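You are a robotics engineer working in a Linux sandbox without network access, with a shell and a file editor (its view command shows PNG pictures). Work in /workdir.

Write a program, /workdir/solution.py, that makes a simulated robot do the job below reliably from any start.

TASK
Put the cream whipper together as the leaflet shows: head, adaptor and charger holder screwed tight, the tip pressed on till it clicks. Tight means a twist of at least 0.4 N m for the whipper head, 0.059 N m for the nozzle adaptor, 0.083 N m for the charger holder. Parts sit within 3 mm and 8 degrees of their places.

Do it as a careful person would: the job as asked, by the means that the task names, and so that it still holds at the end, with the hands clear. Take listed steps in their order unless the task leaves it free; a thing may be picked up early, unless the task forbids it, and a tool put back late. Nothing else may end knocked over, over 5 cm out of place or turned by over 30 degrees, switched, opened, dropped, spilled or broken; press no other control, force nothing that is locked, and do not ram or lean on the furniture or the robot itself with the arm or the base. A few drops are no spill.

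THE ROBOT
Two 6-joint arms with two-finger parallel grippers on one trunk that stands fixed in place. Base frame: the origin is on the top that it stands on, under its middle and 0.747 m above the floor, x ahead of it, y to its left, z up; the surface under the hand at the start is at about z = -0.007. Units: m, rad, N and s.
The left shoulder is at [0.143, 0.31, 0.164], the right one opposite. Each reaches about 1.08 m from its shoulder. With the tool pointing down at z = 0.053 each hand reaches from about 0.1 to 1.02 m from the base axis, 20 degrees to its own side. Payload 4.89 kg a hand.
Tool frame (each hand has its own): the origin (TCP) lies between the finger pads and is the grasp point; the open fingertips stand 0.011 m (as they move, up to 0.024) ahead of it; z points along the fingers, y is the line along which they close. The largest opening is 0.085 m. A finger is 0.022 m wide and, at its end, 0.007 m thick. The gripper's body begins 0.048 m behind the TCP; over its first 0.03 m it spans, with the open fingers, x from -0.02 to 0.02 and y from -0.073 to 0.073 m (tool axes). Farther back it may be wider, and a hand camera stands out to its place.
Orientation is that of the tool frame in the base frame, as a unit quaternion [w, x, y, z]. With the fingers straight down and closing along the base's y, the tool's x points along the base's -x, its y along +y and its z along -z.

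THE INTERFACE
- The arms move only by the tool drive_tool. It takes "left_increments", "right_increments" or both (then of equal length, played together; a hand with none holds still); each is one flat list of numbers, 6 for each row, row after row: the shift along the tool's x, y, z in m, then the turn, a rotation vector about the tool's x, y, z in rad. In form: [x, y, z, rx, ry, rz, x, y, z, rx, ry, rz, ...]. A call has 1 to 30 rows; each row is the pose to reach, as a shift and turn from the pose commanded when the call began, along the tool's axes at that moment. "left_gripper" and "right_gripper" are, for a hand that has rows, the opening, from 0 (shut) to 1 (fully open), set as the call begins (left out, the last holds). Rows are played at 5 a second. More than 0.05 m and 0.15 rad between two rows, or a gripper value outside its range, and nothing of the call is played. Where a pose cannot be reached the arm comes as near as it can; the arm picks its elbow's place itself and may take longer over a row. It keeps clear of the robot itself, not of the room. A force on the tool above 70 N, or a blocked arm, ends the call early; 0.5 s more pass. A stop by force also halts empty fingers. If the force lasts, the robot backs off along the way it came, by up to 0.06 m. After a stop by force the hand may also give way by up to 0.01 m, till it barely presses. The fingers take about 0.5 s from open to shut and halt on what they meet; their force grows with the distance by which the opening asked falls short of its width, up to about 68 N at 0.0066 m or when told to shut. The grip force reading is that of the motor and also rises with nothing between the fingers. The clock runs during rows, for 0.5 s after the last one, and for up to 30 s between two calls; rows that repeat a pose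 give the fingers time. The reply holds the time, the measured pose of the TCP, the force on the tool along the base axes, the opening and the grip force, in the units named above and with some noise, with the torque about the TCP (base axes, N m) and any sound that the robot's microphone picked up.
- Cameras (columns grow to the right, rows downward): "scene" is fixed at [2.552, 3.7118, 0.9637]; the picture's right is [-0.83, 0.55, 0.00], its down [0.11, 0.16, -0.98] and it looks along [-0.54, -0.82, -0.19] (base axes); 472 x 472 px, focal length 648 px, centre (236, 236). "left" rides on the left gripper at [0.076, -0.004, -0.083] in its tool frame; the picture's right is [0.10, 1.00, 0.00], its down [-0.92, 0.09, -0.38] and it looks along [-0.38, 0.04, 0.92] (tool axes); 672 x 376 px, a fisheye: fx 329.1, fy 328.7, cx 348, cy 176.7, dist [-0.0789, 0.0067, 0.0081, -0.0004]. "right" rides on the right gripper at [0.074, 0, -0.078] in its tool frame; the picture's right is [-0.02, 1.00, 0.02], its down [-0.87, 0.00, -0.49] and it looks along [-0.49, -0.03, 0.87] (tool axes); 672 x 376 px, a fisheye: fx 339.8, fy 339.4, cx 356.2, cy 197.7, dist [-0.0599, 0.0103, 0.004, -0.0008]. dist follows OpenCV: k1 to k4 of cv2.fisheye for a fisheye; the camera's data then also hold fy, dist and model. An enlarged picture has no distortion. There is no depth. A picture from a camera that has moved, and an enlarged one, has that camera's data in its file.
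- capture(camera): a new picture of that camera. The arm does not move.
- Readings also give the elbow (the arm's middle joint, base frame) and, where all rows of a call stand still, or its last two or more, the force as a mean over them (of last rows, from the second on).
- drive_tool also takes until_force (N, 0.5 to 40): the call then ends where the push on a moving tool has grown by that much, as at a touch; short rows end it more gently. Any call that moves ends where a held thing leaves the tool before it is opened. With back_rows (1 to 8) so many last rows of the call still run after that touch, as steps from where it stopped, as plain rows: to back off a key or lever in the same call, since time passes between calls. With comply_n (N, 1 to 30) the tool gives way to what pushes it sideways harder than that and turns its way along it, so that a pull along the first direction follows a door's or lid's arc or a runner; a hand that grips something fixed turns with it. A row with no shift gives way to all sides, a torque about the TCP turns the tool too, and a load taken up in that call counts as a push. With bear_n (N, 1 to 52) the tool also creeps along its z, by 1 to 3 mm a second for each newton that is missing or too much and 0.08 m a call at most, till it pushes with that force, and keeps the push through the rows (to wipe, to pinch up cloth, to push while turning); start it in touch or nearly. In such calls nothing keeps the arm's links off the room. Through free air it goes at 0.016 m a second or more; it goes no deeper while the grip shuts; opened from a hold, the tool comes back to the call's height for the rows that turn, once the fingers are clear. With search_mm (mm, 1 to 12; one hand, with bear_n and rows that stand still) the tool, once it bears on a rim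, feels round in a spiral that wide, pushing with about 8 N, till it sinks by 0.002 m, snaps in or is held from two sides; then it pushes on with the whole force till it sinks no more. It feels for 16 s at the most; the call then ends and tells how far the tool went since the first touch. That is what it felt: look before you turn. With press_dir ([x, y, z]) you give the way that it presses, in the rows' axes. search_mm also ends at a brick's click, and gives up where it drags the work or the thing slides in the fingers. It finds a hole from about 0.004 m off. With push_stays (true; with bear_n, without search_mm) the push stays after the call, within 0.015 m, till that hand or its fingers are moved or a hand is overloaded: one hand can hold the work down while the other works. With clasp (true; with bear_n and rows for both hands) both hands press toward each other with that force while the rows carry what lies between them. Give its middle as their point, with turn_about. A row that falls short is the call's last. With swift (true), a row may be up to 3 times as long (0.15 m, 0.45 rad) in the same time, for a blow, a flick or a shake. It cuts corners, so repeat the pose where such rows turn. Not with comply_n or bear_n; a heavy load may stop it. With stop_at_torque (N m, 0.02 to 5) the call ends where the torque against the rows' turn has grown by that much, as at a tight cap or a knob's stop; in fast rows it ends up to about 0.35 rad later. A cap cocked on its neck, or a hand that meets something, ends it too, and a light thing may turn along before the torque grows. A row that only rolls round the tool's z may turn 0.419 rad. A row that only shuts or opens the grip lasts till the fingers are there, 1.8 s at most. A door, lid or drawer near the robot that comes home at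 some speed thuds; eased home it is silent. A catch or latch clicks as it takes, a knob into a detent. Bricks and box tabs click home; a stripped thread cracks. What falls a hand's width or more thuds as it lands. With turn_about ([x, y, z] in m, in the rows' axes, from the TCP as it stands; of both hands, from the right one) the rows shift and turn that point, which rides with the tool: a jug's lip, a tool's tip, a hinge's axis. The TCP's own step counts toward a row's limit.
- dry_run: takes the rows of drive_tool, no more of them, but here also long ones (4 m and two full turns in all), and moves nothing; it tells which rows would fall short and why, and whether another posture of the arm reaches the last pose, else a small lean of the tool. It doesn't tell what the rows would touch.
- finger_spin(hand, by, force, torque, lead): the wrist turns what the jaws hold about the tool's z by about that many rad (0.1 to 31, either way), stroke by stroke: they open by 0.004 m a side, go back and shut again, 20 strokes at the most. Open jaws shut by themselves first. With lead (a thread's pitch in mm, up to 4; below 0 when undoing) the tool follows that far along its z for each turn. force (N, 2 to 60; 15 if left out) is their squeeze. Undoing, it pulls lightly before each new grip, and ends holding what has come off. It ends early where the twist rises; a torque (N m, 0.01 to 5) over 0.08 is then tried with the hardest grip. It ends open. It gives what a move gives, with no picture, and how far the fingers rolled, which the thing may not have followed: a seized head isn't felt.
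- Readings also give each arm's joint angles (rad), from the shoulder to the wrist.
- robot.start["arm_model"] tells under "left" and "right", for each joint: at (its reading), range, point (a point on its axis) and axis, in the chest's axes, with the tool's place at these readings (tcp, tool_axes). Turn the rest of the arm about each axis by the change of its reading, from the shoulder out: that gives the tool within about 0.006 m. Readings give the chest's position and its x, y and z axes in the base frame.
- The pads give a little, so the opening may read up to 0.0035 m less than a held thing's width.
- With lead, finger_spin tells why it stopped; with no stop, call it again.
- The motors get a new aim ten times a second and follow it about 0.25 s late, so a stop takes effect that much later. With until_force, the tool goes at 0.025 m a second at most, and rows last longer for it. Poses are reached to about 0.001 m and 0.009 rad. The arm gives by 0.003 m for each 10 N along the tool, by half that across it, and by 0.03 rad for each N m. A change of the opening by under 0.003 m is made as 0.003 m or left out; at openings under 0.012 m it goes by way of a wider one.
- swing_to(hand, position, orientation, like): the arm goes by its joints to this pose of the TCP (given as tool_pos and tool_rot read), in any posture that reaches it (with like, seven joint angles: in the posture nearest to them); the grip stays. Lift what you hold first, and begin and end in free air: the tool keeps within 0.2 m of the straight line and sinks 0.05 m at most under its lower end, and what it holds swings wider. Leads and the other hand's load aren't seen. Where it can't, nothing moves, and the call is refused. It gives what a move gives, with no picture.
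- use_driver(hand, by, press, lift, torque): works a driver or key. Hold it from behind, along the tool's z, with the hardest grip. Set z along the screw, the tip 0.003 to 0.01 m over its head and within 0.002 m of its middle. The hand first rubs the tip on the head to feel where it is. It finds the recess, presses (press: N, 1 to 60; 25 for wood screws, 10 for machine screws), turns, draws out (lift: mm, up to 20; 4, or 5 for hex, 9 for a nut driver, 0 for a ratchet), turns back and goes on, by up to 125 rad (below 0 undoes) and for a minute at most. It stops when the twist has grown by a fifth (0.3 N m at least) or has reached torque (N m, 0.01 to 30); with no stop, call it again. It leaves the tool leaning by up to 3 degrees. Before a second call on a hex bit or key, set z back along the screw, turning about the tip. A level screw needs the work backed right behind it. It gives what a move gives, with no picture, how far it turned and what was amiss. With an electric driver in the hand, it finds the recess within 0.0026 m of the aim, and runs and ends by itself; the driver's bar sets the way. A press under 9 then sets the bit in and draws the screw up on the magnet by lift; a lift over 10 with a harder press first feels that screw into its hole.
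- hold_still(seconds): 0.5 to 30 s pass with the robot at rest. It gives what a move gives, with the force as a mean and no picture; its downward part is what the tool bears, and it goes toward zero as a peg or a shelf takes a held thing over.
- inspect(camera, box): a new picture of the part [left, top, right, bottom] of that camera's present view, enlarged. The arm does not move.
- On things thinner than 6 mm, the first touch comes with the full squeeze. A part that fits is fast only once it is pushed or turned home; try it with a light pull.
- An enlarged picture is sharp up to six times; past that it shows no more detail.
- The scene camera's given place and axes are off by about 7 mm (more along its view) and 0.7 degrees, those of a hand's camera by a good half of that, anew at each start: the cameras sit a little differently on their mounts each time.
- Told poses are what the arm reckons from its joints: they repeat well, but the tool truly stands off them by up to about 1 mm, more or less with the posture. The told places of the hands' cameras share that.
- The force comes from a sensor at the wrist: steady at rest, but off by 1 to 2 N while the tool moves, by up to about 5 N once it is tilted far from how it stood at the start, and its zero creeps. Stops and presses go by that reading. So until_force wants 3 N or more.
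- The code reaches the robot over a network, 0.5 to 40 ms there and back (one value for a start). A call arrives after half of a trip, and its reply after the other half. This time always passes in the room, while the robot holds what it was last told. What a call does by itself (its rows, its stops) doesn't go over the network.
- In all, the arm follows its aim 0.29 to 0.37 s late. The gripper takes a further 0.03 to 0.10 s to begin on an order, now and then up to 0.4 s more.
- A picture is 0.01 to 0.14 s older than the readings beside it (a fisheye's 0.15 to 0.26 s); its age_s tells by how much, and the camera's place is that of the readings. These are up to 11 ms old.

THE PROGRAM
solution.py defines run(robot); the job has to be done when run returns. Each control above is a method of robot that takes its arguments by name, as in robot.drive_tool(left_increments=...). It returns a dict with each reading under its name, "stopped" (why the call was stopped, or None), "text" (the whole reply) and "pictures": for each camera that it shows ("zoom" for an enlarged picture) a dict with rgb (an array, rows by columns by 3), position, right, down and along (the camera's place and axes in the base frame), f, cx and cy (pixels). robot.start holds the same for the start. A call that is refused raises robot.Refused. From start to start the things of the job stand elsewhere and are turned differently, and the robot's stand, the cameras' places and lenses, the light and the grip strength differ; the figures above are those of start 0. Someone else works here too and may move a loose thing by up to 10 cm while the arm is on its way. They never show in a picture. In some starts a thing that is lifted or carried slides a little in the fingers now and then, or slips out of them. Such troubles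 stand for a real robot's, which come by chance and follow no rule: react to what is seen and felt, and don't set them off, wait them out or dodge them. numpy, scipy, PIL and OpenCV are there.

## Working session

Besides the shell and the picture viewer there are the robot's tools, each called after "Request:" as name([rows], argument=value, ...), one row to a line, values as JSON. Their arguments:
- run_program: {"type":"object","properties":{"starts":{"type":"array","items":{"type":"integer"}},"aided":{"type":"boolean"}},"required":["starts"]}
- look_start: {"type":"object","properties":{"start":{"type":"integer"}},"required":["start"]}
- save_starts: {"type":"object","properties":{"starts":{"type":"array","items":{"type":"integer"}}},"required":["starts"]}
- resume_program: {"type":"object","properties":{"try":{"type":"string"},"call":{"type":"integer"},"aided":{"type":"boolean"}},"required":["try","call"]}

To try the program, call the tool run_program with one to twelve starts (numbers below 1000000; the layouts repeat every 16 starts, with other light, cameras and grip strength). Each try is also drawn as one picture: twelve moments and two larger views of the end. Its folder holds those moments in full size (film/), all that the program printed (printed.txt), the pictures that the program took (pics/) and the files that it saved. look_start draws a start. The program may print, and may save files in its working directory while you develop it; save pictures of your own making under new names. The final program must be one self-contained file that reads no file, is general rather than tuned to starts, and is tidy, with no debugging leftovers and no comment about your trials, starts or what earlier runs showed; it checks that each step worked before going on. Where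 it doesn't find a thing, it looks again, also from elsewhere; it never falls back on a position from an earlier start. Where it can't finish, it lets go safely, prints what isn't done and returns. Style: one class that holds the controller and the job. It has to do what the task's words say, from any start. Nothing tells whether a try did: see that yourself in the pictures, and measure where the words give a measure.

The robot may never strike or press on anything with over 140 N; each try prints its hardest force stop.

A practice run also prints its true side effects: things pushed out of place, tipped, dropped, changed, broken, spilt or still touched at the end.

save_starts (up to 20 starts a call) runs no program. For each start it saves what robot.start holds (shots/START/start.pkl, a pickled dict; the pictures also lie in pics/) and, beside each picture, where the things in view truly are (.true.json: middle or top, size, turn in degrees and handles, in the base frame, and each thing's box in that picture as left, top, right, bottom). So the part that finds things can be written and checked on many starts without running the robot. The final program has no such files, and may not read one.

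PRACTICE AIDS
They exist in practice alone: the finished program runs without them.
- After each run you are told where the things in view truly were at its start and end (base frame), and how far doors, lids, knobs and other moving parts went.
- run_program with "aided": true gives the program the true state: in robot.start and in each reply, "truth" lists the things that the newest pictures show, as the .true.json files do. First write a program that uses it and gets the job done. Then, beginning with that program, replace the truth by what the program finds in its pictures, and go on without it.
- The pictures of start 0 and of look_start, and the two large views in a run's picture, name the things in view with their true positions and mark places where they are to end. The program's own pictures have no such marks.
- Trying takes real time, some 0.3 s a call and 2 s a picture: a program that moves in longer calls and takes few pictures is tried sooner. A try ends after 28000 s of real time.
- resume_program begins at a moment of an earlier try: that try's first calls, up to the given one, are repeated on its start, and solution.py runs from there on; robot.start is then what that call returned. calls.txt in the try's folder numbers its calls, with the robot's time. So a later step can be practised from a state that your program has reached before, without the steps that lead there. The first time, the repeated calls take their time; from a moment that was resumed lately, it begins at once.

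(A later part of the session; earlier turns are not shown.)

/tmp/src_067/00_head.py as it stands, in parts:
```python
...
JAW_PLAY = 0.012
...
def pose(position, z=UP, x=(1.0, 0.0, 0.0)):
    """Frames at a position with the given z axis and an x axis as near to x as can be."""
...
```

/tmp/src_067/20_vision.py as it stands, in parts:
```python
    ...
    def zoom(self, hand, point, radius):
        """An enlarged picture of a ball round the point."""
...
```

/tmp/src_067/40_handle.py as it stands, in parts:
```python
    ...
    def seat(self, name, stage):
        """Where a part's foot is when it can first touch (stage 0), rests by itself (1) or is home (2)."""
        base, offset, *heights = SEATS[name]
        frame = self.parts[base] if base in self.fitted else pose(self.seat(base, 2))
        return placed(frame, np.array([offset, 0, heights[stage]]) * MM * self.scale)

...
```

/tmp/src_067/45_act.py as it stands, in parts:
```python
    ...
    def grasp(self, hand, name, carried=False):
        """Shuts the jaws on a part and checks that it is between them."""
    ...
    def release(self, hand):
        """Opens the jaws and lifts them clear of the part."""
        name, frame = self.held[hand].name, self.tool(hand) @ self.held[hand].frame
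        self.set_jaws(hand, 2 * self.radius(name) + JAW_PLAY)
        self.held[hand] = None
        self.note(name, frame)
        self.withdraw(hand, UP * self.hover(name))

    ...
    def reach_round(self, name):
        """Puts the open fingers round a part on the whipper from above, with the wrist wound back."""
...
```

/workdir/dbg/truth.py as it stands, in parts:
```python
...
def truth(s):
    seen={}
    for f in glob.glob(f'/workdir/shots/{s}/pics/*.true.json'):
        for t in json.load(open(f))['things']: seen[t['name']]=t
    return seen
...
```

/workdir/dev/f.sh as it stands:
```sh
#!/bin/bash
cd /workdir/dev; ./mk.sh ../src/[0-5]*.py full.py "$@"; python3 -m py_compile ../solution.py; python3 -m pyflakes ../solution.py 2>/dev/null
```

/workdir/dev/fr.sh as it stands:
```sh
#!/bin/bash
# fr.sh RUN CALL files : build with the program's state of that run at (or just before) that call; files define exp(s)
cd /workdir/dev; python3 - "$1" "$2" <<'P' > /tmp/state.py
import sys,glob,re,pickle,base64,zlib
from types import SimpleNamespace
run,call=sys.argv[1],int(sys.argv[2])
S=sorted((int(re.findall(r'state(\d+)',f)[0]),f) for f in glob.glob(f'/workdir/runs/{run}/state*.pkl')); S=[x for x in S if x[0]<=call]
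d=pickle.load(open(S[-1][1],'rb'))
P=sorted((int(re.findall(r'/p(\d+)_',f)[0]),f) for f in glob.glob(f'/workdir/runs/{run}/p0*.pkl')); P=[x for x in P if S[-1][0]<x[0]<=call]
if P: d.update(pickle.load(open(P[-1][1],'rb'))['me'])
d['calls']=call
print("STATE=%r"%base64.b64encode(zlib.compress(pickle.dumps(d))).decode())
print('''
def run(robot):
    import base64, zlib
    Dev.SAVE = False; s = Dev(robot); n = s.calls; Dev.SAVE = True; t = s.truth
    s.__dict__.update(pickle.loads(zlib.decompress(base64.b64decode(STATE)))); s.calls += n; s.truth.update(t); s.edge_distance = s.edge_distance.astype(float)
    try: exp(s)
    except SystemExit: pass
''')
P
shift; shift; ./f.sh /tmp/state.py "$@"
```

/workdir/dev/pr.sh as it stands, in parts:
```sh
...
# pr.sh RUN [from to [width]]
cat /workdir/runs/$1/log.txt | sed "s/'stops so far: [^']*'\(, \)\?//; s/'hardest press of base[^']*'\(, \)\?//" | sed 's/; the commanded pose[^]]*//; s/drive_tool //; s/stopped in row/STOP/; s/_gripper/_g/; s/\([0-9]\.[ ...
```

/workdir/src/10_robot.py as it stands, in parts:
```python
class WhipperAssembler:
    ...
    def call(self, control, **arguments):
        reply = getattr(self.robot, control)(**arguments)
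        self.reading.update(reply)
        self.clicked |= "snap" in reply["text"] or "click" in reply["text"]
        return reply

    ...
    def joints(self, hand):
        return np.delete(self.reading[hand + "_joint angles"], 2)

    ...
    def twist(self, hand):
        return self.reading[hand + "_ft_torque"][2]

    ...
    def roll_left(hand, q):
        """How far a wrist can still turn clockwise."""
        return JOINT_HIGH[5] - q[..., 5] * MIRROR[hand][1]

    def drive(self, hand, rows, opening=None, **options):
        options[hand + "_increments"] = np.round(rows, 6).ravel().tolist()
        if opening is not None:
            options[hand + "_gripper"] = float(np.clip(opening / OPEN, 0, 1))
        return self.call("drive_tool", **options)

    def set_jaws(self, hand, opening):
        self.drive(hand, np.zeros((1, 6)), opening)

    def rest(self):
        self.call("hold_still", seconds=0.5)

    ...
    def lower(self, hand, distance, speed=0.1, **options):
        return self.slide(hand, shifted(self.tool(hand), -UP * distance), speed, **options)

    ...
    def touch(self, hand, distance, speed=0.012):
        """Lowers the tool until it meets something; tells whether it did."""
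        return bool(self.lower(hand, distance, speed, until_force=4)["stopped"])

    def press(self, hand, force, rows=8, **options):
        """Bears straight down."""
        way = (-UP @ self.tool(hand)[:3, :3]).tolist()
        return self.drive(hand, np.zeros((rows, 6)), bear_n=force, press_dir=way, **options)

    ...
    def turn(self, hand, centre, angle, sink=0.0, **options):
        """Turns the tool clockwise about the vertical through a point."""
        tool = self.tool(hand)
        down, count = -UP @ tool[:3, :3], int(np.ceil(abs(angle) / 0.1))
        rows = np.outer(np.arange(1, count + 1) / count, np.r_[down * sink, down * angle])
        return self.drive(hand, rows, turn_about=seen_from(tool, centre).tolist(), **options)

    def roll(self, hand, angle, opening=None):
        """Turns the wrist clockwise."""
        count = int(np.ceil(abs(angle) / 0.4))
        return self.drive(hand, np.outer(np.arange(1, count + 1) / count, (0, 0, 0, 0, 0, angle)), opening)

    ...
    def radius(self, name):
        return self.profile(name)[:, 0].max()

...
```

```bash
cd /workdir; grep -l -i "drop" dev/e*.py dev/h*.py; cat dev/e19.py | head -60; for r in 035 036 037; do echo == $r; head -c 2500 runs/${r}_start18/printed.txt; done
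```

```text
def run(robot):
    d=Exp(robot); d.restore(); W,H='left','right'
    d.show=lambda h,tag='':print(tag[:200]) if 'heard' in tag else None
    def rel(): d.look(H); t=d.truth['holder']; return (t['yaw']-d.truth['head']['yaw'])%360,t['foot_top_z'],d.truth['head']['yaw']
    def q6(q): d.roll(W,d.joints(W)[5]-q)
    def again(q): d.set_jaws(W,.035); q6(q); d.set_jaws(W,0)
    def on(tag,**o):
        a=rel(); tot=0
        for k in range(5):
            again(2.8); s=d.roll(W,4.,.25,0 if o and k==0 else .0013,stop_at_torque=.15,**(o if k==0 else {}))['stopped']; tot+=2.8-d.joints(W)[5]
            if s: break
        print(tag,a,'%.0f'%np.degrees(tot),rel())
    def off():
        for k in range(2): again(-2.8); d.roll(W,-4.,.25,-.0014,stop_at_torque=.2)
        d.lower(W,-.005,.02,until_force=8); print('off',rel()); d.touch(W,.012); d.set_jaws(W,.035); d.align(W,pose(T[:3,3],-UP,d.tool(W)[:3,0]))
    T=d.tool(W)
    for k in range(2): again(-2.8); d.roll(W,-4.,.2,bear_n=5); print('back',rel())
    on('backfirst'); off()
    on('push',bear_n=45); off()
    again(2.8); d.lower(W,-.001); d.roll(W,1.5,.1); print('hover',rel(),d.force(W)); on('hover')
== 035
start -85 [ 0.169  -0.0649  0.2072] [ 0.8 -0.1 -0.2] 0.02 [0.169, -0.065] 165.0 0 [0.136, 0.208] -105.0
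-7.33 stopped: it has come off its t off 58 [ 0.1686 -0.0663  0.2131] [0.8 0.9 0.9] 0.02 [0.169, -0.066] 127.0 1 [0.141, 0.213] -105.0
down 57 [ 0.169  -0.0659  0.2101] [ 1.1  0.5 -0.2] 0.01 [0.169, -0.066] 128.0 0 [0.138, 0.209] -105.0
5.428 stopped: the twist at the wris A -35 [ 0.1688 -0.0656  0.2079] [ 0.4 -0.2  0. ] 0.02 [0.169, -0.066] 163.0 0 [0.136, 0.208] -106.0
-6.475 stopped: it has come off its t drop 58 [ 0.1685 -0.065   0.2261] [ 0.   0.3 -0.5] -0.01 [0.169, -0.065] 72.0 0 [0.138, 0.209] -106.0
5.445 stopped: the twist at the wris B -39 [ 0.169  -0.0657  0.207 ] [ 0.4 -0.1  0.2] 0.02 [0.169, -0.066] 99.0 0 [0.136, 0.207] -110.0
C 127 [ 0.1687 -0.0656  0.2068] [-2.2 -0.8  0.3] 0.58 [0.168, -0.067] 83.0 0 [0.136, 0.208] -120.0
C 92 [ 0.1697 -0.0654  0.2068] [ 0.3 -0.3  0.3] 0.58 [0.167, -0.067] 81.0 0 [0.136, 0.208] -121.0
C 58 [ 0.1695 -0.0664  0.2067] [ 0.3 -1.1  0.4] 0.55 [0.167, -0.066] 82.0 1 [0.136, 0.208] -121.0
C 23 [ 0.1685 -0.0668  0.2066] [-0.8 -3.   0.4] 0.38 [0.167, -0.066] 84.0 1 [0.136, 0.208] -121.0
== 036
-42:0.02 -45:0.02 -48:0.01 -51:0.03 -54:0.02 -57:0.01 -60:0.01 -63:0.02 -65:0.02 -68:0.03 -71:0.02 -74:0.03 -77:0.01 -80:0.00 -83:0.03 -85:0.04 -88:0.12 -91:0.22
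(266.0, [0.136, 0.208])
-89:0.08 -87:0.01 -85:0.00 -82:0.01 -80:0.00 -77:0.02 -75:0.01 -73:-0.01 -71:0.01 -69:0.01
(234.0, [0.138, 0.209]) (269.0, [0.136, 0.207]) 325.0
(218.0, [0.138, 0.209]) (269.0, [0.136, 0.208]) 309.0
(206.0, [0.138, 0.209]) (254.0, [0.136, 0.208]) 312.0
(170.0, [0.141, 0.214]) (186.0, [0.137, 0.208]) 344.0
== 037
align 0 [0.  0.1 0.1]
(330.0, [0.138, 0.209], 0.173, 0, 0) 5.672 (359.0, [0.136, 0.207], 0.172, 0, 0)
align 2 [0.  0.  0.4]
(60.0, [0.135, 0.21], 0.172, 6, 6) 0.0 (36.0, [0.136, 0.21], 0.173, 5, 5)
align 7 [-0.7  0.1  0. ]
(353.0, [0.134, 0.21], 0.172, 9, 9) 0.0 (356.0, [0.134, 0.211], 0.172, 11, 11)
align 2 [ 0.1  0.1 -0.8]
-40 (354.0, [0.135, 0.211], 0.173, 10, 10) [0.3 0.  0. ] [0.02, 0.07, 0.0] False [-0.01, 0.05, 0.01] (354.0, [0.135, 0.211], 0.173, 10, 10)
align 7 [-0.5  0.1  0.4]
140 (353.0, [0.135, 0.211], 0.173, 9, 9) [ 0.2 -0.6  0.1] [0.1, 0.04, 0.01] False [0.04, 0.05, 0.01] (353.0, [0.135, 0.211], 0.173, 9, 9)
align 6 [ 0.  -0.1 -0.2]
50 (352.0, [0.135, 0.211], 0.173, 8, 8) [-2.1  2.2  0. ] [0.01, 0.08, 0.04] False [0.08, 0.07, 0.04] (19.0, [0.135, 0.211], 0.173, 10, 10)
align 3 [0.  0.  0.7]
230 (353.0, [0.135, 0.211], 0.173, 7, 7) [ 0.7 -0.7  0.2] [0.11, 0.1, 0.02] False [0.07, 0.09, 0.01] (353.0, [0.135, 0.211], 0.173, 7, 7)
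```

```bash
cd /workdir; cat > dev/k1.py <<'E'
def kit(s):
    global W,Hh,rel,st
    W,Hh=s.worker,s.helper; s.SAVE=False; s.log=lambda *a: None
    s.zoom(Hh,s.seat('holder',1),0.05)
    def rel(): return (s.truth['holder']['yaw']-s.truth['head']['yaw'])%360
    def st():
        t,h,b=(s.truth[n] for n in('holder','head','bottle'))
        return 't%.1f q%.0f: %.2f rel %.0f z %s head %.0f bot %.0f F%s'%(s.reading['time_s'],np.degrees(s.joints(W)[5]),s.twist(W),rel(),t['foot_top_z'],(h['yaw']-b['yaw'])%360,b['yaw'],np.round(s.reading[W+'_force']))+(' '+' '.join(l[:70] for l in s.reading['text'].split('\n') if 'heard' in l or 'stopped' in l or 'rolled' in l or 'strokes' in l))
def scan(s,n,d,stop=9):
    out=[]
    for k in range(n):
        s.drive(W,[(0,0,0,0,0,d)]); out.append('%.0f:%.2f'%(rel(),s.twist(W)))
        if abs(s.twist(W))>stop: break
    print(' '.join(out)); print(st())
def spin(s,by,force=25,torque=.25): s.call('finger_spin',hand=W,by=by,force=force,torque=torque,lead=2.0*s.scale); print('spin',st())
def exp(s):
    kit(s); print(st()); s.held[W].carried=False
    s.reach_round('holder'); print(st()); s.grasp(W,'holder'); print(st(),s.reading[W+'_finger_force'])
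    spin(s,9)
    s.roll(W,-2.8); s.set_jaws(W,0); scan(s,80,0.06,0.3)
E
dev/fr.sh 067_start100 535 k1.py
```

```text
(no output)
```

Request:
resume_program(try="067_start100", call=535, aided=true)

```text
start 100: the program ran to its end; ended at 1106 s after 96 calls; force stops 1, the hardest at 70 N; side effects: whipper bottle is still touched; whipper holder is still touched; picture: runs/069_start100/film.png
truly, at the start (base frame, m): whipper bottle middle [0.486, 0.048, 0.059], turned -116.0 degrees; head gasket middle [0.139, -0.089, 0.003], turned 52.0 degrees; valve piston middle [0.223, -0.036, 0.009], turned -76.0 degrees; gas charger middle [0.336, 0.076, 0.029], turned 50.0 degrees; whipper head middle [0.286, 0.154, 0.018], turned -163.0 degrees; nozzle adaptor middle [0.14, -0.265, 0.008], turned -116.0 degrees; charger holder middle [0.429, 0.273, 0.01], turned 47.0 degrees; piping tip middle [0.364, 0.136, 0.006], turned 10.0 degrees; leaflet middle [0.668, 0.091, 0.128], turned -86.0 degrees; grey drying board middle [0.286, -0.143, 0.006], turned -37.0 degrees
truly, at the end (base frame, m): whipper bottle middle [0.485, 0.047, 0.06], turned -123.0 degrees; gas charger middle [0.476, 0.06, 0.166], turned 35.0 degrees; whipper head middle [0.474, 0.041, 0.129], turned 121.0 degrees; nozzle adaptor middle [0.493, 0.033, 0.155], turned -126.0 degrees; charger holder middle [0.477, 0.06, 0.176], turned 96.0 degrees; piping tip middle [0.364, 0.136, 0.006], turned 10.0 degrees; leaflet middle [0.668, 0.091, 0.128], turned -86.0 degrees; grey drying board middle [0.286, -0.143, 0.006], turned -37.0 degrees
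t982.1 q-165: -0.18 rel 49 z [0.146, 0.219] head 244 bot -123 F[ 1. -0.  1.] 
t1002.3 q167: 0.00 rel 50 z [0.144, 0.215] head 244 bot -123 F[-0.  0.  1.] 
t1003.3 q167: -0.01 rel 50 z [0.144, 0.215] head 244 bot -123 F[0. 0. 2.]  35.5
spin t1033.9 q11: 0.00 rel 254 z [0.141, 0.213] head 244 bot -123 F[0. 0. 0.] fingers rolled: 9.006 strokes: 4
250:0.00 247:0.00 243:-0.01 240:0.00 237:-0.01 233:-0.03 230:-0.01 226:-0.01 222:-0.01 219:-0.01 216:0.01 212:-0.01 209:-0.01 205:-0.03 201:-0.01 198:-0.01 194:-0.01 191:0.00 188:0.00 184:-0.01 181:-0.02 177:0.00 173:-0.01 170:-0.01 167:0.00 163:0.00 160:0.01 156:-0.01 153:-0.02 149:0.00 145:0.01 142:0.02 138:0.01 135:0.01 131:0.00 128:-0.01 125:0.00 121:0.01 117:0.01 114:0.02 110:0.09 107:-0.02 103:0.00 100:0.01 96:-0.01 93:0.01 89:0.00 86:0.00 82:0.02 79:-0.03 75:0.00 72:0.00 68:-0.01 65:0.01 61:0.00 58:0.00 54:0.01 51:-0.03 47:0.00 44:0.00 40:-0.01 37:-0.01 33:0.00 30:0.01 26:0.00 23:0.02 19:-0.03 16:0.00 13:-0.01 9:-0.01 6:-0.01 3:-0.02 359:0.00 355:0.02 352:0.02 348:-0.02 345:0.00 342:-0.01 338:0.00 335:0.01
t1105.7 q-104: 0.01 rel 335 z [0.14, 0.212] head 244 bot -123 F[-0.  1. -3.]
```

```bash
cd /workdir; python3 - <<'E'
s=open('dev/k1.py').read()
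open('dev/kit.py','w').write(s[:s.index('def exp')])
E
cat > dev/k2.py <<'E'
def exp(s):
    kit(s); print(st()); s.held[W].carried=False
    s.press(W,10,search_mm=3); print('pressed',st())
    s.reach_round('holder'); print(st()); s.grasp(W,'holder'); print(st(),s.reading[W+'_finger_force'])
    for k in range(5):
        r=s.turn(W,s.seat('holder',1),2.9,0.00092,stop_at_torque=0.2); print(st())
        if r['stopped']: break
        s.set_jaws(W,.037); s.roll(W,-2.9); s.set_jaws(W,0)
E
dev/fr.sh 067_start100 535 kit.py k2.py; for n in 100 104 101 102 98 108; do echo "== $n"; grep "TWIST\|rolled\|SETBACK\|scale 1\|scale 0" runs/067_start$n/log.txt | sed "s/'stops so far: [^']*'\(, \)\?//; s/np.float64//" | cut -c1-190 | head -12; done
```

```text
== 100
#46 table (-2.3) ([-0.002, 0.121], 'scale 1.008')
#53 examine gasket (137.2 -89.2 -2.3) True [0.66, 0.13, 0.13, 0.13, 0.75] ERR (-0.2 0.1 -0.4) tilt 0/0 scale 1.004
#350 TWIST head 0.65 [0.0, 0.02, 0.03, 0.03, 0.03, 0.19, 0.3, 0.34, 0.27, 0.39, 0.56, 0.65, 0.67]
#454    . L {'by': 30, 'force': 15, 'torque': 0.1, 'lead': (2.008)} ['fingers rolled: 17.261', 'strokes: 7', 'stopped: the twist at the wrist rose to the torque asked for'] (493.9 33.2 172.7
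#464 TWIST adaptor 0.18 [0.0, 0.03, 0.03, 0.03, 0.02, 0.19, 0.18]
#547    . L {'by': 30, 'force': 25, 'torque': 0.25, 'lead': (2.008)} ['fingers rolled: 21.118', 'strokes: 7'] (476.9 60.1 205.9) F [-0.1, 0.5, 0.4] M [-0.08, 0.01, -0.01] w 0.0372
#577 TWIST holder 0.02 [0.0, 0.0, 0.0, 0.02, 0.03, 0.01, -0.05, -0.03, -0.02, -0.01, -0.02, -0.01, -0.02, -0.02, 0.0, -0.02, -0.01, -0.01, -0.02, -0.01, -0.02, -0.02, -0.01, -0.01, -0.01, 0.
#583 !! SETBACK RuntimeError('the holder is not tight') screw<fasten<add<persist
#592    . L {'by': 30, 'force': 25, 'torque': 0.25, 'lead': (2.008)} ['fingers rolled: 7.383', 'strokes: 4', 'stopped: the twist at the wrist rose to the torque asked for'] (477.1 61.1 204.2
#600 TWIST holder 0.18 [-0.01, 0.04, 0.06, 0.17, 0.22]
== 104
#46 table (-4.0) ([-0.004, 0.126], 'scale 1.066')
#53 examine gasket (268.3 162.8 -4.0) True [0.42, 0.23, 0.23, 0.23, 0.63] ERR (-0.4 -0.3 1.9) tilt 0/0 scale 1.059
#160 !! SETBACK RuntimeError('the left arm did not get through') follow<travel<go<set_on<bring<add<persist
#187 examine gasket (383.4 30.3 -4.0) True [0.22, 0.14, 0.16, 0.14, 0.61] ERR (-0.0 0.4 1.6) tilt 0/0 scale 1.059
#246 !! SETBACK RuntimeError('the head has left the fingers') measure_grip<take<bring<add<persist
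#370 TWIST head 1.21 [0.01, 0.9, 0.52, 0.48, 0.35, 1.39, 1.22]
#378 !! SETBACK RuntimeError('the head is not home') fasten<add<persist
#400 TWIST head 0.76 [0.01, -0.08, 0.77, 0.85]
#409 !! SETBACK RuntimeError('the head is not home') fasten<add<persist
#434 TWIST head 1.02 [0.0, 0.38, 0.34, 0.53, 1.02, 1.45]
#513 !! SETBACK RuntimeError('the adaptor is no longer where it was') sight<take<bring<add<persist
#589    . L {'by': 30, 'force': 15, 'torque': 0.1, 'lead': (2.118)} ['fingers rolled: 18.884', 'strokes: 8', 'stopped: the twist at the wrist rose to the torque asked for'] (363.1 -139.5 180
== 101
#46 table (-4.4) ([-0.004, 0.123], 'scale 1.041')
#53 examine gasket (231.8 -350.7 -4.4) True [0.46, 0.19, 0.19, 0.2, 0.49] ERR (0.6 0.9 0.5) tilt 0/0 scale 1.043
#155 examine gasket (484.7 -244.9 -4.4) True [0.42, 0.21, 0.17, 0.15, 0.63] ERR (-0.8 0.6 0.5) tilt 0/0 scale 1.043
#295 TWIST head 0.76 [0.02, 0.62, 0.53, 0.78, 1.07]
#379    . R {'by': 30, 'force': 15, 'torque': 0.1, 'lead': (2.086)} ['fingers rolled: 18.361', 'strokes: 9', 'stopped: the twist at the wrist rose to the torque asked for'] (262.7 -8.6 176.2
#386 TWIST adaptor 0.22 [0.01, 0.09, 0.23, 0.36]
#463    . R {'by': 30, 'force': 25, 'torque': 0.25, 'lead': (2.086)} ['fingers rolled: 3.613', 'strokes: 3', 'stopped: the twist at the wrist rose to the torque asked for'] (290.2 9.1 214.1)
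#473 TWIST holder 0.18 [-0.01, 0.09, 0.02, 0.09, 0.03, 0.17, 0.18]
#511    . R {'by': 30, 'force': 25, 'torque': 0.25, 'lead': (2.086)} ['fingers rolled: 16.214', 'strokes: 7', 'stopped: the twist at the wrist rose to the torque asked for'] (289.5 7.6 210.9
#517 TWIST holder 0.33 [0.0, 0.33, 0.7]
== 102
#46 table (-4.8) ([-0.005, 0.125], 'scale 1.057')
#53 examine gasket (369.4 -321.7 -4.8) True [0.49, 0.24, 0.21, 0.23, 0.49] ERR (0.0 0.2 0.1) tilt 0/0 scale 1.060
#259 TWIST head 0.87 [0.0, 0.52, 0.37, 0.87, 0.6, 0.78, 1.17]
#339    . R {'by': 30, 'force': 15, 'torque': 0.1, 'lead': (2.119)} ['fingers rolled: 17.331', 'strokes: 7', 'stopped: the twist at the wrist rose to the torque asked for'] (220.5 29.1 179.9
#345 TWIST adaptor 0.17 [-0.02, 0.15, 0.26]
#429    . R {'by': 30, 'force': 25, 'torque': 0.25, 'lead': (2.119)} ['fingers rolled: 11.816', 'strokes: 6', 'stopped: the twist at the wrist rose to the torque asked for'] (187.8 39.3 216.
#437 TWIST holder 0.16 [-0.01, 0.05, 0.1, 0.15, 0.17]
#480    . R {'by': 30, 'force': 25, 'torque': 0.25, 'lead': (2.119)} ['fingers rolled: 16.214', 'strokes: 7', 'stopped: the twist at the wrist rose to the torque asked for'] (186.9 39.7 212.
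#486 TWIST holder 0.41 [0.0, 0.41, 0.56]
== 98
#46 table (-5.9) ([-0.006, 0.116], 'scale 1.000')
#53 examine gasket (218.2 84.4 -5.9) True [0.68, 0.13, 0.12, 0.13, 0.74] ERR (0.3 -0.3 0.0) tilt 0/0 scale 1.000
#181 !! SETBACK RuntimeError('the left arm did not get through') follow<travel<go<look_at<measure<bring<add<persist
#205 !! SETBACK RuntimeError('the left arm did not get through') follow<travel<go<set_on<bring<add<persist
#327 TWIST head 0.89 [0.02, 0.42, 0.63, 0.91, 1.06]
#410    . L {'by': 30, 'force': 15, 'torque': 0.1, 'lead': (2.0)} ['fingers rolled: 20.193', 'strokes: 8', 'stopped: the twist at the wrist rose to the torque asked for'] (319.2 -196.2 171.1
#418 TWIST adaptor 0.22 [0.0, 0.08, 0.1, 0.23, 0.22]
#499    . L {'by': 30, 'force': 25, 'torque': 0.25, 'lead': (2.0)} ['fingers rolled: 5.428', 'strokes: 4', 'stopped: the twist at the wrist rose to the torque asked for'] (302.6 -223.0 206.7
#508 TWIST holder 0.19 [-0.03, 0.04, 0.07, 0.1, 0.16, 0.22]
== 108
#46 table (-8.4) ([-0.008, 0.117], 'scale 1.025')
#56 examine gasket (65.8 -265.7 -8.4) True [0.56, 0.24, 0.23, 0.24, 0.67] ERR (0.2 -0.3 0.5) tilt 0/0 scale 1.026
#151 !! SETBACK RuntimeError('the right hand did not get there') align<put_down<relocate<bring<add<persist
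#168 examine gasket (68.2 -265.3 -8.4) True [0.51, 0.22, 0.23, 0.21, 0.67] ERR (-0.1 -0.3 1.4) tilt 1/0 scale 1.026
#186 !! SETBACK RuntimeError('the right hand did not get there') align<put_down<relocate<bring<add<persist
#202 examine gasket (68.5 -264.8 -8.4) True [0.63, 0.16, 0.19, 0.19, 0.64] ERR (-0.1 -0.7 0.4) tilt 0/0 scale 1.026
#221 !! SETBACK RuntimeError('the right hand did not get there') align<put_down<relocate<bring<add<persist
#237 examine gasket (69.8 -266.2 -8.4) True [0.56, 0.17, 0.17, 0.17, 0.62] ERR (-0.0 -0.9 0.4) tilt 0/0 scale 1.026
#255 !! SETBACK RuntimeError('the right hand did not get there') align<put_down<relocate<bring<add<persist
#271 examine gasket (70.9 -265.9 -8.4) True [0.57, 0.23, 0.23, 0.22, 0.58] ERR (0.3 -0.8 0.4) tilt 0/0 scale 1.026
#284 !! SETBACK RuntimeError('the right arm found no free way') go<put_down<relocate<bring<add<persist
#299 examine gasket (71.9 -266.9 -8.4) True [0.65, 0.16, 0.14, 0.16, 0.7] ERR (0.2 0.2 0.4) tilt 0/0 scale 1.026
```

Request:
resume_program(try="067_start100", call=535, aided=true)

```text
start 100: the program ran to its end; ended at 1065 s after 33 calls; force stops 0; side effects: whipper bottle is still touched; whipper holder is still touched; picture: runs/070_start100/film.png
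truly, at the start (base frame, m): whipper bottle middle [0.486, 0.048, 0.059], turned -116.0 degrees; head gasket middle [0.139, -0.089, 0.003], turned 52.0 degrees; valve piston middle [0.223, -0.036, 0.009], turned -76.0 degrees; gas charger middle [0.336, 0.076, 0.029], turned 50.0 degrees; whipper head middle [0.286, 0.154, 0.018], turned -163.0 degrees; nozzle adaptor middle [0.14, -0.265, 0.008], turned -116.0 degrees; charger holder middle [0.429, 0.273, 0.01], turned 47.0 degrees; piping tip middle [0.364, 0.136, 0.006], turned 10.0 degrees; leaflet middle [0.668, 0.091, 0.128], turned -86.0 degrees; grey drying board middle [0.286, -0.143, 0.006], turned -37.0 degrees
truly, at the end (base frame, m): whipper bottle middle [0.485, 0.047, 0.059], turned -123.0 degrees; gas charger middle [0.477, 0.06, 0.165], turned 39.0 degrees; whipper head middle [0.475, 0.041, 0.128], turned 121.0 degrees; nozzle adaptor middle [0.493, 0.034, 0.154], turned -126.0 degrees; charger holder middle [0.477, 0.06, 0.176], turned -100.0 degrees; piping tip middle [0.364, 0.136, 0.006], turned 10.0 degrees; leaflet middle [0.668, 0.091, 0.128], turned -86.0 degrees; grey drying board middle [0.286, -0.143, 0.006], turned -37.0 degrees
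t982.1 q-165: -0.18 rel 49 z [0.146, 0.219] head 244 bot -123 F[ 1. -0.  1.] 
pressed t999.5 q-162: -0.27 rel 52 z [0.144, 0.216] head 244 bot -123 F[-1. -1.  6.] 
t1026.2 q167: -0.01 rel 52 z [0.144, 0.216] head 244 bot -123 F[0. 0. 1.] 
t1027.2 q167: 0.00 rel 52 z [0.144, 0.216] head 244 bot -123 F[0. 0. 0.]  35.4
t1033.6 q1: -0.01 rel 246 z [0.143, 0.215] head 244 bot -123 F[ 1. -0.  1.] 
t1044.4 q0: -0.02 rel 80 z [0.142, 0.214] head 244 bot -123 F[ 1. -1.  0.] 
t1055.1 q1: 0.00 rel 273 z [0.141, 0.213] head 244 bot -123 F[0. 0. 1.] 
t1065.0 q32: -0.19 rel 139 z [0.14, 0.212] head 244 bot -123 F[ 0. -0.  1.] stopped in row 25 (left hand): the torque grew by the amount asked; th
```

```bash
cd /workdir; cat > dev/k2.py <<'E'
def exp(s):
    kit(s); print(st()); s.held[W].carried=False
    s.press(W,10,search_mm=3); print('pressed',st())
    s.reach_round('holder'); s.grasp(W,'holder')
    for k in range(3):
        r=s.turn(W,s.seat('holder',1),2.9,0.00092,stop_at_torque=0.2); print(st())
        s.set_jaws(W,.037); s.roll(W,-2.9); s.set_jaws(W,0)
    s.turn(W,s.seat('holder',1),1.4,0.0004,stop_at_torque=0.2); print(st())
    scan(s,70,0.035,0.45)
E
dev/fr.sh 067_start100 535 kit.py k2.py
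```

```text
(no output)
```

Request:
resume_program(try="067_start100", call=535, aided=true)

```text
start 100: the program ran to its end; ended at 1092 s after 69 calls; force stops 0; side effects: whipper bottle is still touched; whipper holder is still touched; picture: runs/071_start100/film.png
truly, at the start (base frame, m): whipper bottle middle [0.486, 0.048, 0.059], turned -116.0 degrees; head gasket middle [0.139, -0.089, 0.003], turned 52.0 degrees; valve piston middle [0.223, -0.036, 0.009], turned -76.0 degrees; gas charger middle [0.336, 0.076, 0.029], turned 50.0 degrees; whipper head middle [0.286, 0.154, 0.018], turned -163.0 degrees; nozzle adaptor middle [0.14, -0.265, 0.008], turned -116.0 degrees; charger holder middle [0.429, 0.273, 0.01], turned 47.0 degrees; piping tip middle [0.364, 0.136, 0.006], turned 10.0 degrees; leaflet middle [0.668, 0.091, 0.128], turned -86.0 degrees; grey drying board middle [0.286, -0.143, 0.006], turned -37.0 degrees
truly, at the end (base frame, m): whipper bottle middle [0.485, 0.047, 0.059], turned -124.0 degrees; gas charger middle [0.478, 0.06, 0.165], turned 38.0 degrees; whipper head middle [0.475, 0.041, 0.128], turned 119.0 degrees; nozzle adaptor middle [0.493, 0.033, 0.154], turned -128.0 degrees; charger holder middle [0.478, 0.06, 0.176], turned -127.0 degrees; piping tip middle [0.364, 0.136, 0.006], turned 10.0 degrees; leaflet middle [0.668, 0.091, 0.128], turned -86.0 degrees; grey drying board middle [0.286, -0.143, 0.006], turned -37.0 degrees
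t982.1 q-165: -0.18 rel 49 z [0.146, 0.219] head 244 bot -123 F[ 1. -0.  1.] 
pressed t999.5 q-162: -0.28 rel 53 z [0.144, 0.216] head 244 bot -123 F[-0. -3.  8.] 
t1027.7 q0: -0.01 rel 247 z [0.143, 0.215] head 244 bot -123 F[ 0. -0.  1.] 
t1038.4 q0: -0.02 rel 81 z [0.142, 0.214] head 244 bot -123 F[ 1. -1.  0.] 
t1049.3 q0: 0.01 rel 274 z [0.141, 0.213] head 244 bot -123 F[ 0. -0.  1.] 
t1057.1 q86: -0.01 rel 194 z [0.141, 0.212] head 244 bot -123 F[ 1. -0.  0.] 
192:0.00 190:0.00 188:0.01 186:0.00 184:0.01 182:0.00 180:0.00 178:0.00 176:0.00 174:0.00 172:-0.01 171:0.00 168:0.01 167:0.00 164:-0.01 163:0.00 161:0.00 159:0.01 157:0.00 154:-0.02 152:-0.02 151:0.03 149:0.06 147:0.05 145:0.07 143:0.06 142:0.20 139:0.15 137:0.16 136:0.16 134:0.24 131:0.00 129:-0.02 127:-0.01 125:0.01 123:0.00 121:0.00 119:0.07 117:0.15 117:0.28 115:0.34 114:0.47
t1092.3 q3: 0.47 rel 114 z [0.14, 0.212] head 243 bot -124 F[0. 2. 0.]
```

```bash
cd /workdir; cat >> dev/kit.py <<'E'
def verdict(s,own=True):
    s.reach_round('holder'); s.grasp(W,'holder'); print('gripped',st())
    if own:
        for k in range(3):
            r=s.turn(W,s.seat('holder',1),2.9,0.00092,stop_at_torque=0.2)
            s.set_jaws(W,.037); s.roll(W,-2.9); s.set_jaws(W,0)
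            if r['stopped']: break
    else:
        spin(s,8.7); s.roll(W,-2.5); s.set_jaws(W,0)
    s.turn(W,s.seat('holder',1),1.4,0.0004,stop_at_torque=0.2)
    scan(s,50,0.05,0.4)
def watch(s,n=4):
    for k in range(n):
        t=s.truth['holder']; print('   ',s.reading['time_s'],t['centre'],t['foot_top_z'],t['tilt'],t['yaw']); s.rest()
E
cat > dev/k2.py <<'E'
def exp(s):
    kit(s); print(st()); s.held[W].carried=False; watch(s,1)
    s.set_jaws(W,2*s.radius('holder')+JAW_PLAY); watch(s)
    verdict(s)
E
dev/fr.sh 067_start100 535 kit.py k2.py
```

```text
(no output)
```

Request:
resume_program(try="067_start100", call=535, aided=true)

```text
start 100: the program ran to its end; ended at 1071 s after 62 calls; force stops 0; side effects: whipper bottle is still touched; whipper holder is still touched; picture: runs/072_start100/film.png
truly, at the start (base frame, m): whipper bottle middle [0.486, 0.048, 0.059], turned -116.0 degrees; head gasket middle [0.139, -0.089, 0.003], turned 52.0 degrees; valve piston middle [0.223, -0.036, 0.009], turned -76.0 degrees; gas charger middle [0.336, 0.076, 0.029], turned 50.0 degrees; whipper head middle [0.286, 0.154, 0.018], turned -163.0 degrees; nozzle adaptor middle [0.14, -0.265, 0.008], turned -116.0 degrees; charger holder middle [0.429, 0.273, 0.01], turned 47.0 degrees; piping tip middle [0.364, 0.136, 0.006], turned 10.0 degrees; leaflet middle [0.668, 0.091, 0.128], turned -86.0 degrees; grey drying board middle [0.286, -0.143, 0.006], turned -37.0 degrees
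truly, at the end (base frame, m): whipper bottle middle [0.485, 0.047, 0.059], turned -124.0 degrees; gas charger middle [0.477, 0.061, 0.165], turned 34.0 degrees; whipper head middle [0.475, 0.042, 0.128], turned 119.0 degrees; nozzle adaptor middle [0.493, 0.033, 0.154], turned -127.0 degrees; charger holder middle [0.478, 0.061, 0.176], turned -126.0 degrees; piping tip middle [0.364, 0.136, 0.006], turned 10.0 degrees; leaflet middle [0.668, 0.091, 0.128], turned -86.0 degrees; grey drying board middle [0.286, -0.143, 0.006], turned -37.0 degrees
t982.1 q-165: -0.18 rel 49 z [0.146, 0.219] head 244 bot -123 F[ 1. -0.  1.] 
    982.1 [0.477, 0.061, 0.182] [0.146, 0.219] 2 170.0
    984.4 [0.477, 0.06, 0.18] [0.144, 0.215] 0 171.0
    985.4 [0.477, 0.06, 0.18] [0.144, 0.215] 0 171.0
    986.4 [0.477, 0.06, 0.18] [0.144, 0.215] 0 171.0
    987.5 [0.477, 0.06, 0.18] [0.144, 0.215] 0 171.0
gripped t1010.2 q167: -0.01 rel 50 z [0.144, 0.215] head 244 bot -123 F[-1. -0.  1.] 
189:0.00 186:0.00 184:0.00 181:0.01 178:-0.01 175:0.01 172:-0.01 169:0.01 166:-0.01 164:-0.02 161:0.00 158:0.00 155:0.00 152:-0.01 149:0.02 146:0.05 144:0.10 142:0.14 139:0.14 136:0.16 134:0.19 130:0.01 128:-0.03 125:-0.02 122:0.01 120:0.10 117:0.23 115:0.32 115:0.46
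t1070.5 q5: 0.46 rel 115 z [0.14, 0.212] head 243 bot -124 F[0. 1. 0.]
```

```bash
cd /workdir; cat > dev/k2.py <<'E'
def exp(s):
    kit(s); print(st()); s.held[W].carried=False
    s.press(W,10,search_mm=3)
    verdict(s,own=False)
E
dev/fr.sh 067_start100 535 kit.py k2.py
```

```text
(no output)
```

Request:
resume_program(try="067_start100", call=535, aided=true)

```text
start 100: the program ran to its end; ended at 1088 s after 53 calls; force stops 0; side effects: whipper bottle is still touched; whipper holder is still touched; picture: runs/073_start100/film.png
truly, at the start (base frame, m): whipper bottle middle [0.486, 0.048, 0.059], turned -116.0 degrees; head gasket middle [0.139, -0.089, 0.003], turned 52.0 degrees; valve piston middle [0.223, -0.036, 0.009], turned -76.0 degrees; gas charger middle [0.336, 0.076, 0.029], turned 50.0 degrees; whipper head middle [0.286, 0.154, 0.018], turned -163.0 degrees; nozzle adaptor middle [0.14, -0.265, 0.008], turned -116.0 degrees; charger holder middle [0.429, 0.273, 0.01], turned 47.0 degrees; piping tip middle [0.364, 0.136, 0.006], turned 10.0 degrees; leaflet middle [0.668, 0.091, 0.128], turned -86.0 degrees; grey drying board middle [0.286, -0.143, 0.006], turned -37.0 degrees
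truly, at the end (base frame, m): whipper bottle middle [0.485, 0.047, 0.059], turned -124.0 degrees; gas charger middle [0.478, 0.061, 0.165], turned 38.0 degrees; whipper head middle [0.475, 0.042, 0.128], turned 119.0 degrees; nozzle adaptor middle [0.493, 0.033, 0.154], turned -127.0 degrees; charger holder middle [0.478, 0.061, 0.176], turned -125.0 degrees; piping tip middle [0.364, 0.136, 0.006], turned 10.0 degrees; leaflet middle [0.668, 0.091, 0.128], turned -86.0 degrees; grey drying board middle [0.286, -0.143, 0.006], turned -37.0 degrees
t982.1 q-165: -0.18 rel 49 z [0.146, 0.219] head 244 bot -123 F[ 1. -0.  1.] 
gripped t1026.2 q167: -0.01 rel 50 z [0.144, 0.216] head 244 bot -123 F[-0.  0.  1.] 
spin t1055.9 q28: -0.01 rel 272 z [0.141, 0.213] head 244 bot -123 F[0. 0. 0.] fingers rolled: 8.692 strokes: 4
189:-0.01 186:-0.01 183:-0.01 180:0.01 178:-0.01 175:-0.01 172:-0.02 169:-0.02 166:-0.02 163:0.01 161:0.00 158:-0.01 155:-0.01 152:-0.02 149:0.01 147:0.04 144:0.08 143:0.12 142:0.14 140:0.20 137:0.16 134:0.18 130:0.01 128:-0.02 126:-0.02 123:0.00 120:0.04 118:0.21 116:0.35 116:0.44
t1087.5 q5: 0.44 rel 116 z [0.14, 0.212] head 243 bot -124 F[0. 1. 1.]
```

```bash
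cd /workdir; cat >> dev/kit.py <<'E'
def rows(s,a,sink,per=0.3,**k):
    n=int(np.ceil(abs(a)/per)); return s.drive(W,[(0,0,sink*i/n,0,0,a*i/n) for i in range(1,n+1)],**k)
def quick(s):
    """screw on until past the catch zone or stopped; gives (soft, angle)"""
    s.parts['holder']=pose(s.seat('holder',1)); s.reach_round('holder'); s.grasp(W,'holder'); z0=s.truth['holder']['foot_top_z']; tot=0; peak=0
    zone=s.truth['head']['foot_top_z'][0]+0.0303*s.scale
    while tot<17 and s.truth['holder']['foot_top_z'][0]>zone:
        if s.roll_left(W,s.joints(W))<1.5:
            s.set_jaws(W,.037); s.roll(W,-2.2); s.roll(W,-2.2); s.set_jaws(W,0)
        q=s.roll_left(W,s.joints(W)); r=rows(s,1.45,0.00046,0.25,stop_at_torque=0.3); tot+=q-s.roll_left(W,s.joints(W))
        if r['stopped']:
            for k in range(12):
                rows(s,.05,0); tot+=.05; peak=max(peak,s.twist(W))
                if peak>.35: break
            if peak>.35: break
    print('   HARD' if peak>.35 else '   SOFT','from',z0,'after %.1f'%tot,'peak',peak,st()); return peak<=.35,tot
def undo(s,tot):
    s.set_jaws(W,.037); s.set_jaws(W,0); left=tot-3
    while left>0.3:
        a=min(left,1.45)
        if s.roll_left(W,s.joints(W))>5.9-a: s.set_jaws(W,.037); s.roll(W,2.2); s.roll(W,2.2); s.set_jaws(W,0)
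        rows(s,-a,-0.00032*a); left-=a
    s.call('finger_spin',hand=W,by=-16,force=25,lead=-2.0*s.scale); print('   off',st()); s.set_jaws(W,0)
E
cat > dev/k2.py <<'E'
def exp(s):
    kit(s); print(st()); s.held[W].carried=False
    s.lower(W,-0.04); s.release(W); print('let go 42 mm up',st())
    soft,tot=quick(s); undo(s,tot)
    s.lower(W,-0.01); s.touch(W,0.02); print('set on gently',st()); s.release(W)
    soft,tot=quick(s)
E
dev/fr.sh 067_start100 535 kit.py k2.py
```

```text
(no output)
```

Request:
resume_program(try="067_start100", call=535, aided=true)

```text
start 100: the program crashed; ended at 1149 s after 70 calls; force stops 0; side effects: whipper bottle is still touched; whipper holder is still touched; picture: runs/074_start100/film.png
truly, at the start (base frame, m): whipper bottle middle [0.486, 0.048, 0.059], turned -116.0 degrees; head gasket middle [0.139, -0.089, 0.003], turned 52.0 degrees; valve piston middle [0.223, -0.036, 0.009], turned -76.0 degrees; gas charger middle [0.336, 0.076, 0.029], turned 50.0 degrees; whipper head middle [0.286, 0.154, 0.018], turned -163.0 degrees; nozzle adaptor middle [0.14, -0.265, 0.008], turned -116.0 degrees; charger holder middle [0.429, 0.273, 0.01], turned 47.0 degrees; piping tip middle [0.364, 0.136, 0.006], turned 10.0 degrees; leaflet middle [0.668, 0.091, 0.128], turned -86.0 degrees; grey drying board middle [0.286, -0.143, 0.006], turned -37.0 degrees
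truly, at the end (base frame, m): whipper bottle middle [0.484, 0.048, 0.06], turned -124.0 degrees; gas charger middle [0.472, 0.048, 0.173], turned 81.0 degrees; whipper head middle [0.487, 0.038, 0.135], turned -171.0 degrees; nozzle adaptor middle [0.502, 0.053, 0.16], turned -57.0 degrees; charger holder middle [0.471, 0.048, 0.183], turned -38.0 degrees; piping tip middle [0.364, 0.136, 0.006], turned 10.0 degrees; leaflet middle [0.668, 0.091, 0.128], turned -86.0 degrees; grey drying board middle [0.286, -0.143, 0.006], turned -37.0 degrees
t982.1 q-165: -0.18 rel 49 z [0.146, 0.219] head 244 bot -123 F[ 1. -0.  1.] 
let go 42 mm up t985.6 q-165: -0.15 rel 48 z [0.144, 0.215] head 244 bot -123 F[-0.  0.  0.] 
   HARD from [0.144, 0.215] after 11.7 peak 0.39 t1038.9 q3: 0.39 rel 113 z [0.14, 0.212] head 243 bot -124 F[0. 0. 0.] 
   off t1132.8 q157: 0.00 rel 133 z [0.147, 0.22] head 313 bot -124 F[0. 0. 0.] fingers rolled: -8.029 strokes: 7
set on gently t1136.7 q157: -0.02 rel 133 z [0.147, 0.22] head 313 bot -124 F[-1.  0.  0.] stopped in row 7 (left hand): the force on the tool changed by as much
Traceback (most recent call last):
  File "solution.py", line 1894, in run
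    try: exp(s)
         ~~~^^^
  File "solution.py", line 1954, in exp
    soft,tot=quick(s)
             ~~~~~^^^
  File "solution.py", line 1930, in quick
    s.parts['holder']=pose(s.seat('holder',1)); s.reach_round('holder'); s.grasp(W,'holder'); z0=s.truth['holder']['foot_top_z']; tot=0; peak=0
                                                ~~~~~~~~~~~~~^^^^^^^^^^
  File "solution.py", line 1550, in reach_round
    raise RuntimeError(f"the fingers met something above the {name}")
RuntimeError: the fingers met something above the holder
```

```bash
cd /workdir
cat > dev/k2.py <<'E'
def exp(s):
    kit(s); print(st()); s.held[W].carried=False; s.call('hold_still',seconds=1.83)
    s.reach_round('holder'); print(st()); s.grasp(W,'holder'); print(st(),s.reading[W+'_finger_force'])
    spin(s,9)
    s.roll(W,-2.8); s.set_jaws(W,0); scan(s,55,0.06,0.3)
E
dev/fr.sh 067_start100 535 kit.py k2.py
```

```text
(no output)
```

Request:
resume_program(try="067_start100", call=535, aided=true)

```text
start 100: the program ran to its end; ended at 1091 s after 76 calls; force stops 0; side effects: whipper bottle is still touched; whipper holder is still touched; picture: runs/075_start100/film.png
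truly, at the start (base frame, m): whipper bottle middle [0.486, 0.048, 0.059], turned -116.0 degrees; head gasket middle [0.139, -0.089, 0.003], turned 52.0 degrees; valve piston middle [0.223, -0.036, 0.009], turned -76.0 degrees; gas charger middle [0.336, 0.076, 0.029], turned 50.0 degrees; whipper head middle [0.286, 0.154, 0.018], turned -163.0 degrees; nozzle adaptor middle [0.14, -0.265, 0.008], turned -116.0 degrees; charger holder middle [0.429, 0.273, 0.01], turned 47.0 degrees; piping tip middle [0.364, 0.136, 0.006], turned 10.0 degrees; leaflet middle [0.668, 0.091, 0.128], turned -86.0 degrees; grey drying board middle [0.286, -0.143, 0.006], turned -37.0 degrees
truly, at the end (base frame, m): whipper bottle middle [0.485, 0.047, 0.06], turned -123.0 degrees; gas charger middle [0.477, 0.06, 0.166], turned 35.0 degrees; whipper head middle [0.475, 0.041, 0.129], turned 121.0 degrees; nozzle adaptor middle [0.493, 0.033, 0.154], turned -126.0 degrees; charger holder middle [0.477, 0.06, 0.176], turned -176.0 degrees; piping tip middle [0.364, 0.136, 0.006], turned 10.0 degrees; leaflet middle [0.668, 0.091, 0.128], turned -86.0 degrees; grey drying board middle [0.286, -0.143, 0.006], turned -37.0 degrees
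t982.1 q-165: -0.18 rel 49 z [0.146, 0.219] head 244 bot -123 F[ 1. -0.  1.] 
t1008.9 q167: 0.00 rel 50 z [0.144, 0.215] head 244 bot -123 F[-0.  0.  0.] 
t1010.0 q167: -0.01 rel 50 z [0.144, 0.215] head 244 bot -123 F[-0.  0.  1.]  35.1
spin t1041.1 q11: -0.02 rel 254 z [0.141, 0.213] head 244 bot -123 F[0. 0. 0.] fingers rolled: 9.006 strokes: 4
250:-0.01 247:0.00 244:0.00 240:0.00 237:-0.01 233:0.00 230:0.00 226:0.01 223:0.00 219:0.01 216:0.00 212:-0.02 209:0.00 206:0.00 202:0.00 199:-0.01 195:-0.01 192:0.00 188:-0.01 185:-0.01 181:-0.01 178:0.00 174:-0.02 171:-0.01 168:-0.02 164:-0.01 161:0.00 157:0.02 154:-0.01 150:-0.01 146:0.00 143:0.00 140:-0.02 136:0.01 133:0.01 130:0.00 126:-0.01 122:0.01 119:0.01 115:0.01 112:0.03 109:0.02 105:0.00 101:-0.01 98:0.00 95:0.00 91:0.00 88:0.01 84:0.01 81:-0.01 77:0.00 74:0.00 70:0.00 67:0.01 63:0.01
t1091.3 q-17: 0.01 rel 63 z [0.14, 0.212] head 244 bot -123 F[ 1.  1. -3.]
```

```bash
cd /workdir; cat > dev/k2.py <<'E'
def exp(s):
    print('T2: let go on rim, plain own strokes'); kit(s); s.held[W].carried=False
    s.reach_round('holder'); s.grasp(W,'holder')
    for k in range(3):
        rows(s,3.0,0,0.1); s.set_jaws(W,.037); s.roll(W,-3.0); s.set_jaws(W,0)
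    rows(s,1.4,0,0.1); scan(s,25,0.06,0.3)
E
sed -i 's/n=int(np.ceil(abs(a)\/per)); return/n=int(np.ceil(abs(a)\/per-1e-6)); return/' dev/kit.py; dev/fr.sh 067_start100 535 kit.py k2.py
```

```text
(no output)
```

Request:
resume_program(try="067_start100", call=535, aided=true)

```text
start 100: the program ran to its end; ended at 1074 s after 57 calls; force stops 0; side effects: whipper bottle is still touched; whipper holder is still touched; picture: runs/076_start100/film.png
truly, at the start (base frame, m): whipper bottle middle [0.486, 0.048, 0.059], turned -116.0 degrees; head gasket middle [0.139, -0.089, 0.003], turned 52.0 degrees; valve piston middle [0.223, -0.036, 0.009], turned -76.0 degrees; gas charger middle [0.336, 0.076, 0.029], turned 50.0 degrees; whipper head middle [0.286, 0.154, 0.018], turned -163.0 degrees; nozzle adaptor middle [0.14, -0.265, 0.008], turned -116.0 degrees; charger holder middle [0.429, 0.273, 0.01], turned 47.0 degrees; piping tip middle [0.364, 0.136, 0.006], turned 10.0 degrees; leaflet middle [0.668, 0.091, 0.128], turned -86.0 degrees; grey drying board middle [0.286, -0.143, 0.006], turned -37.0 degrees
truly, at the end (base frame, m): whipper bottle middle [0.485, 0.047, 0.06], turned -123.0 degrees; gas charger middle [0.477, 0.06, 0.166], turned 35.0 degrees; whipper head middle [0.475, 0.041, 0.129], turned 121.0 degrees; nozzle adaptor middle [0.493, 0.033, 0.154], turned -126.0 degrees; charger holder middle [0.477, 0.06, 0.176], turned -153.0 degrees; piping tip middle [0.364, 0.136, 0.006], turned 10.0 degrees; leaflet middle [0.668, 0.091, 0.128], turned -86.0 degrees; grey drying board middle [0.286, -0.143, 0.006], turned -37.0 degrees
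T2: let go on rim, plain own strokes
170:0.00 167:-0.01 163:-0.02 160:0.00 156:0.00 152:0.01 149:0.00 146:0.01 142:0.02 138:0.01 135:0.00 132:-0.01 128:0.00 124:0.00 121:0.00 117:0.00 114:0.01 111:0.01 107:-0.01 104:-0.01 100:0.01 97:0.01 93:0.02 90:0.01 86:0.01
t1073.8 q1: 0.01 rel 86 z [0.141, 0.212] head 244 bot -123 F[ 0.  0. -3.]
```

```bash
cd /workdir; cat > dev/k2.py <<'E'
def exp(s):
    print('T3: pressed on, plain own strokes'); kit(s); s.held[W].carried=False; s.press(W,10,search_mm=3)
    s.reach_round('holder'); s.grasp(W,'holder')
    for k in range(3):
        rows(s,3.0,0,0.1); s.set_jaws(W,.037); s.roll(W,-3.0); s.set_jaws(W,0)
    rows(s,1.4,0,0.1); scan(s,50,0.06,0.3)
E
dev/fr.sh 067_start100 535 kit.py k2.py
```

```text
(no output)
```

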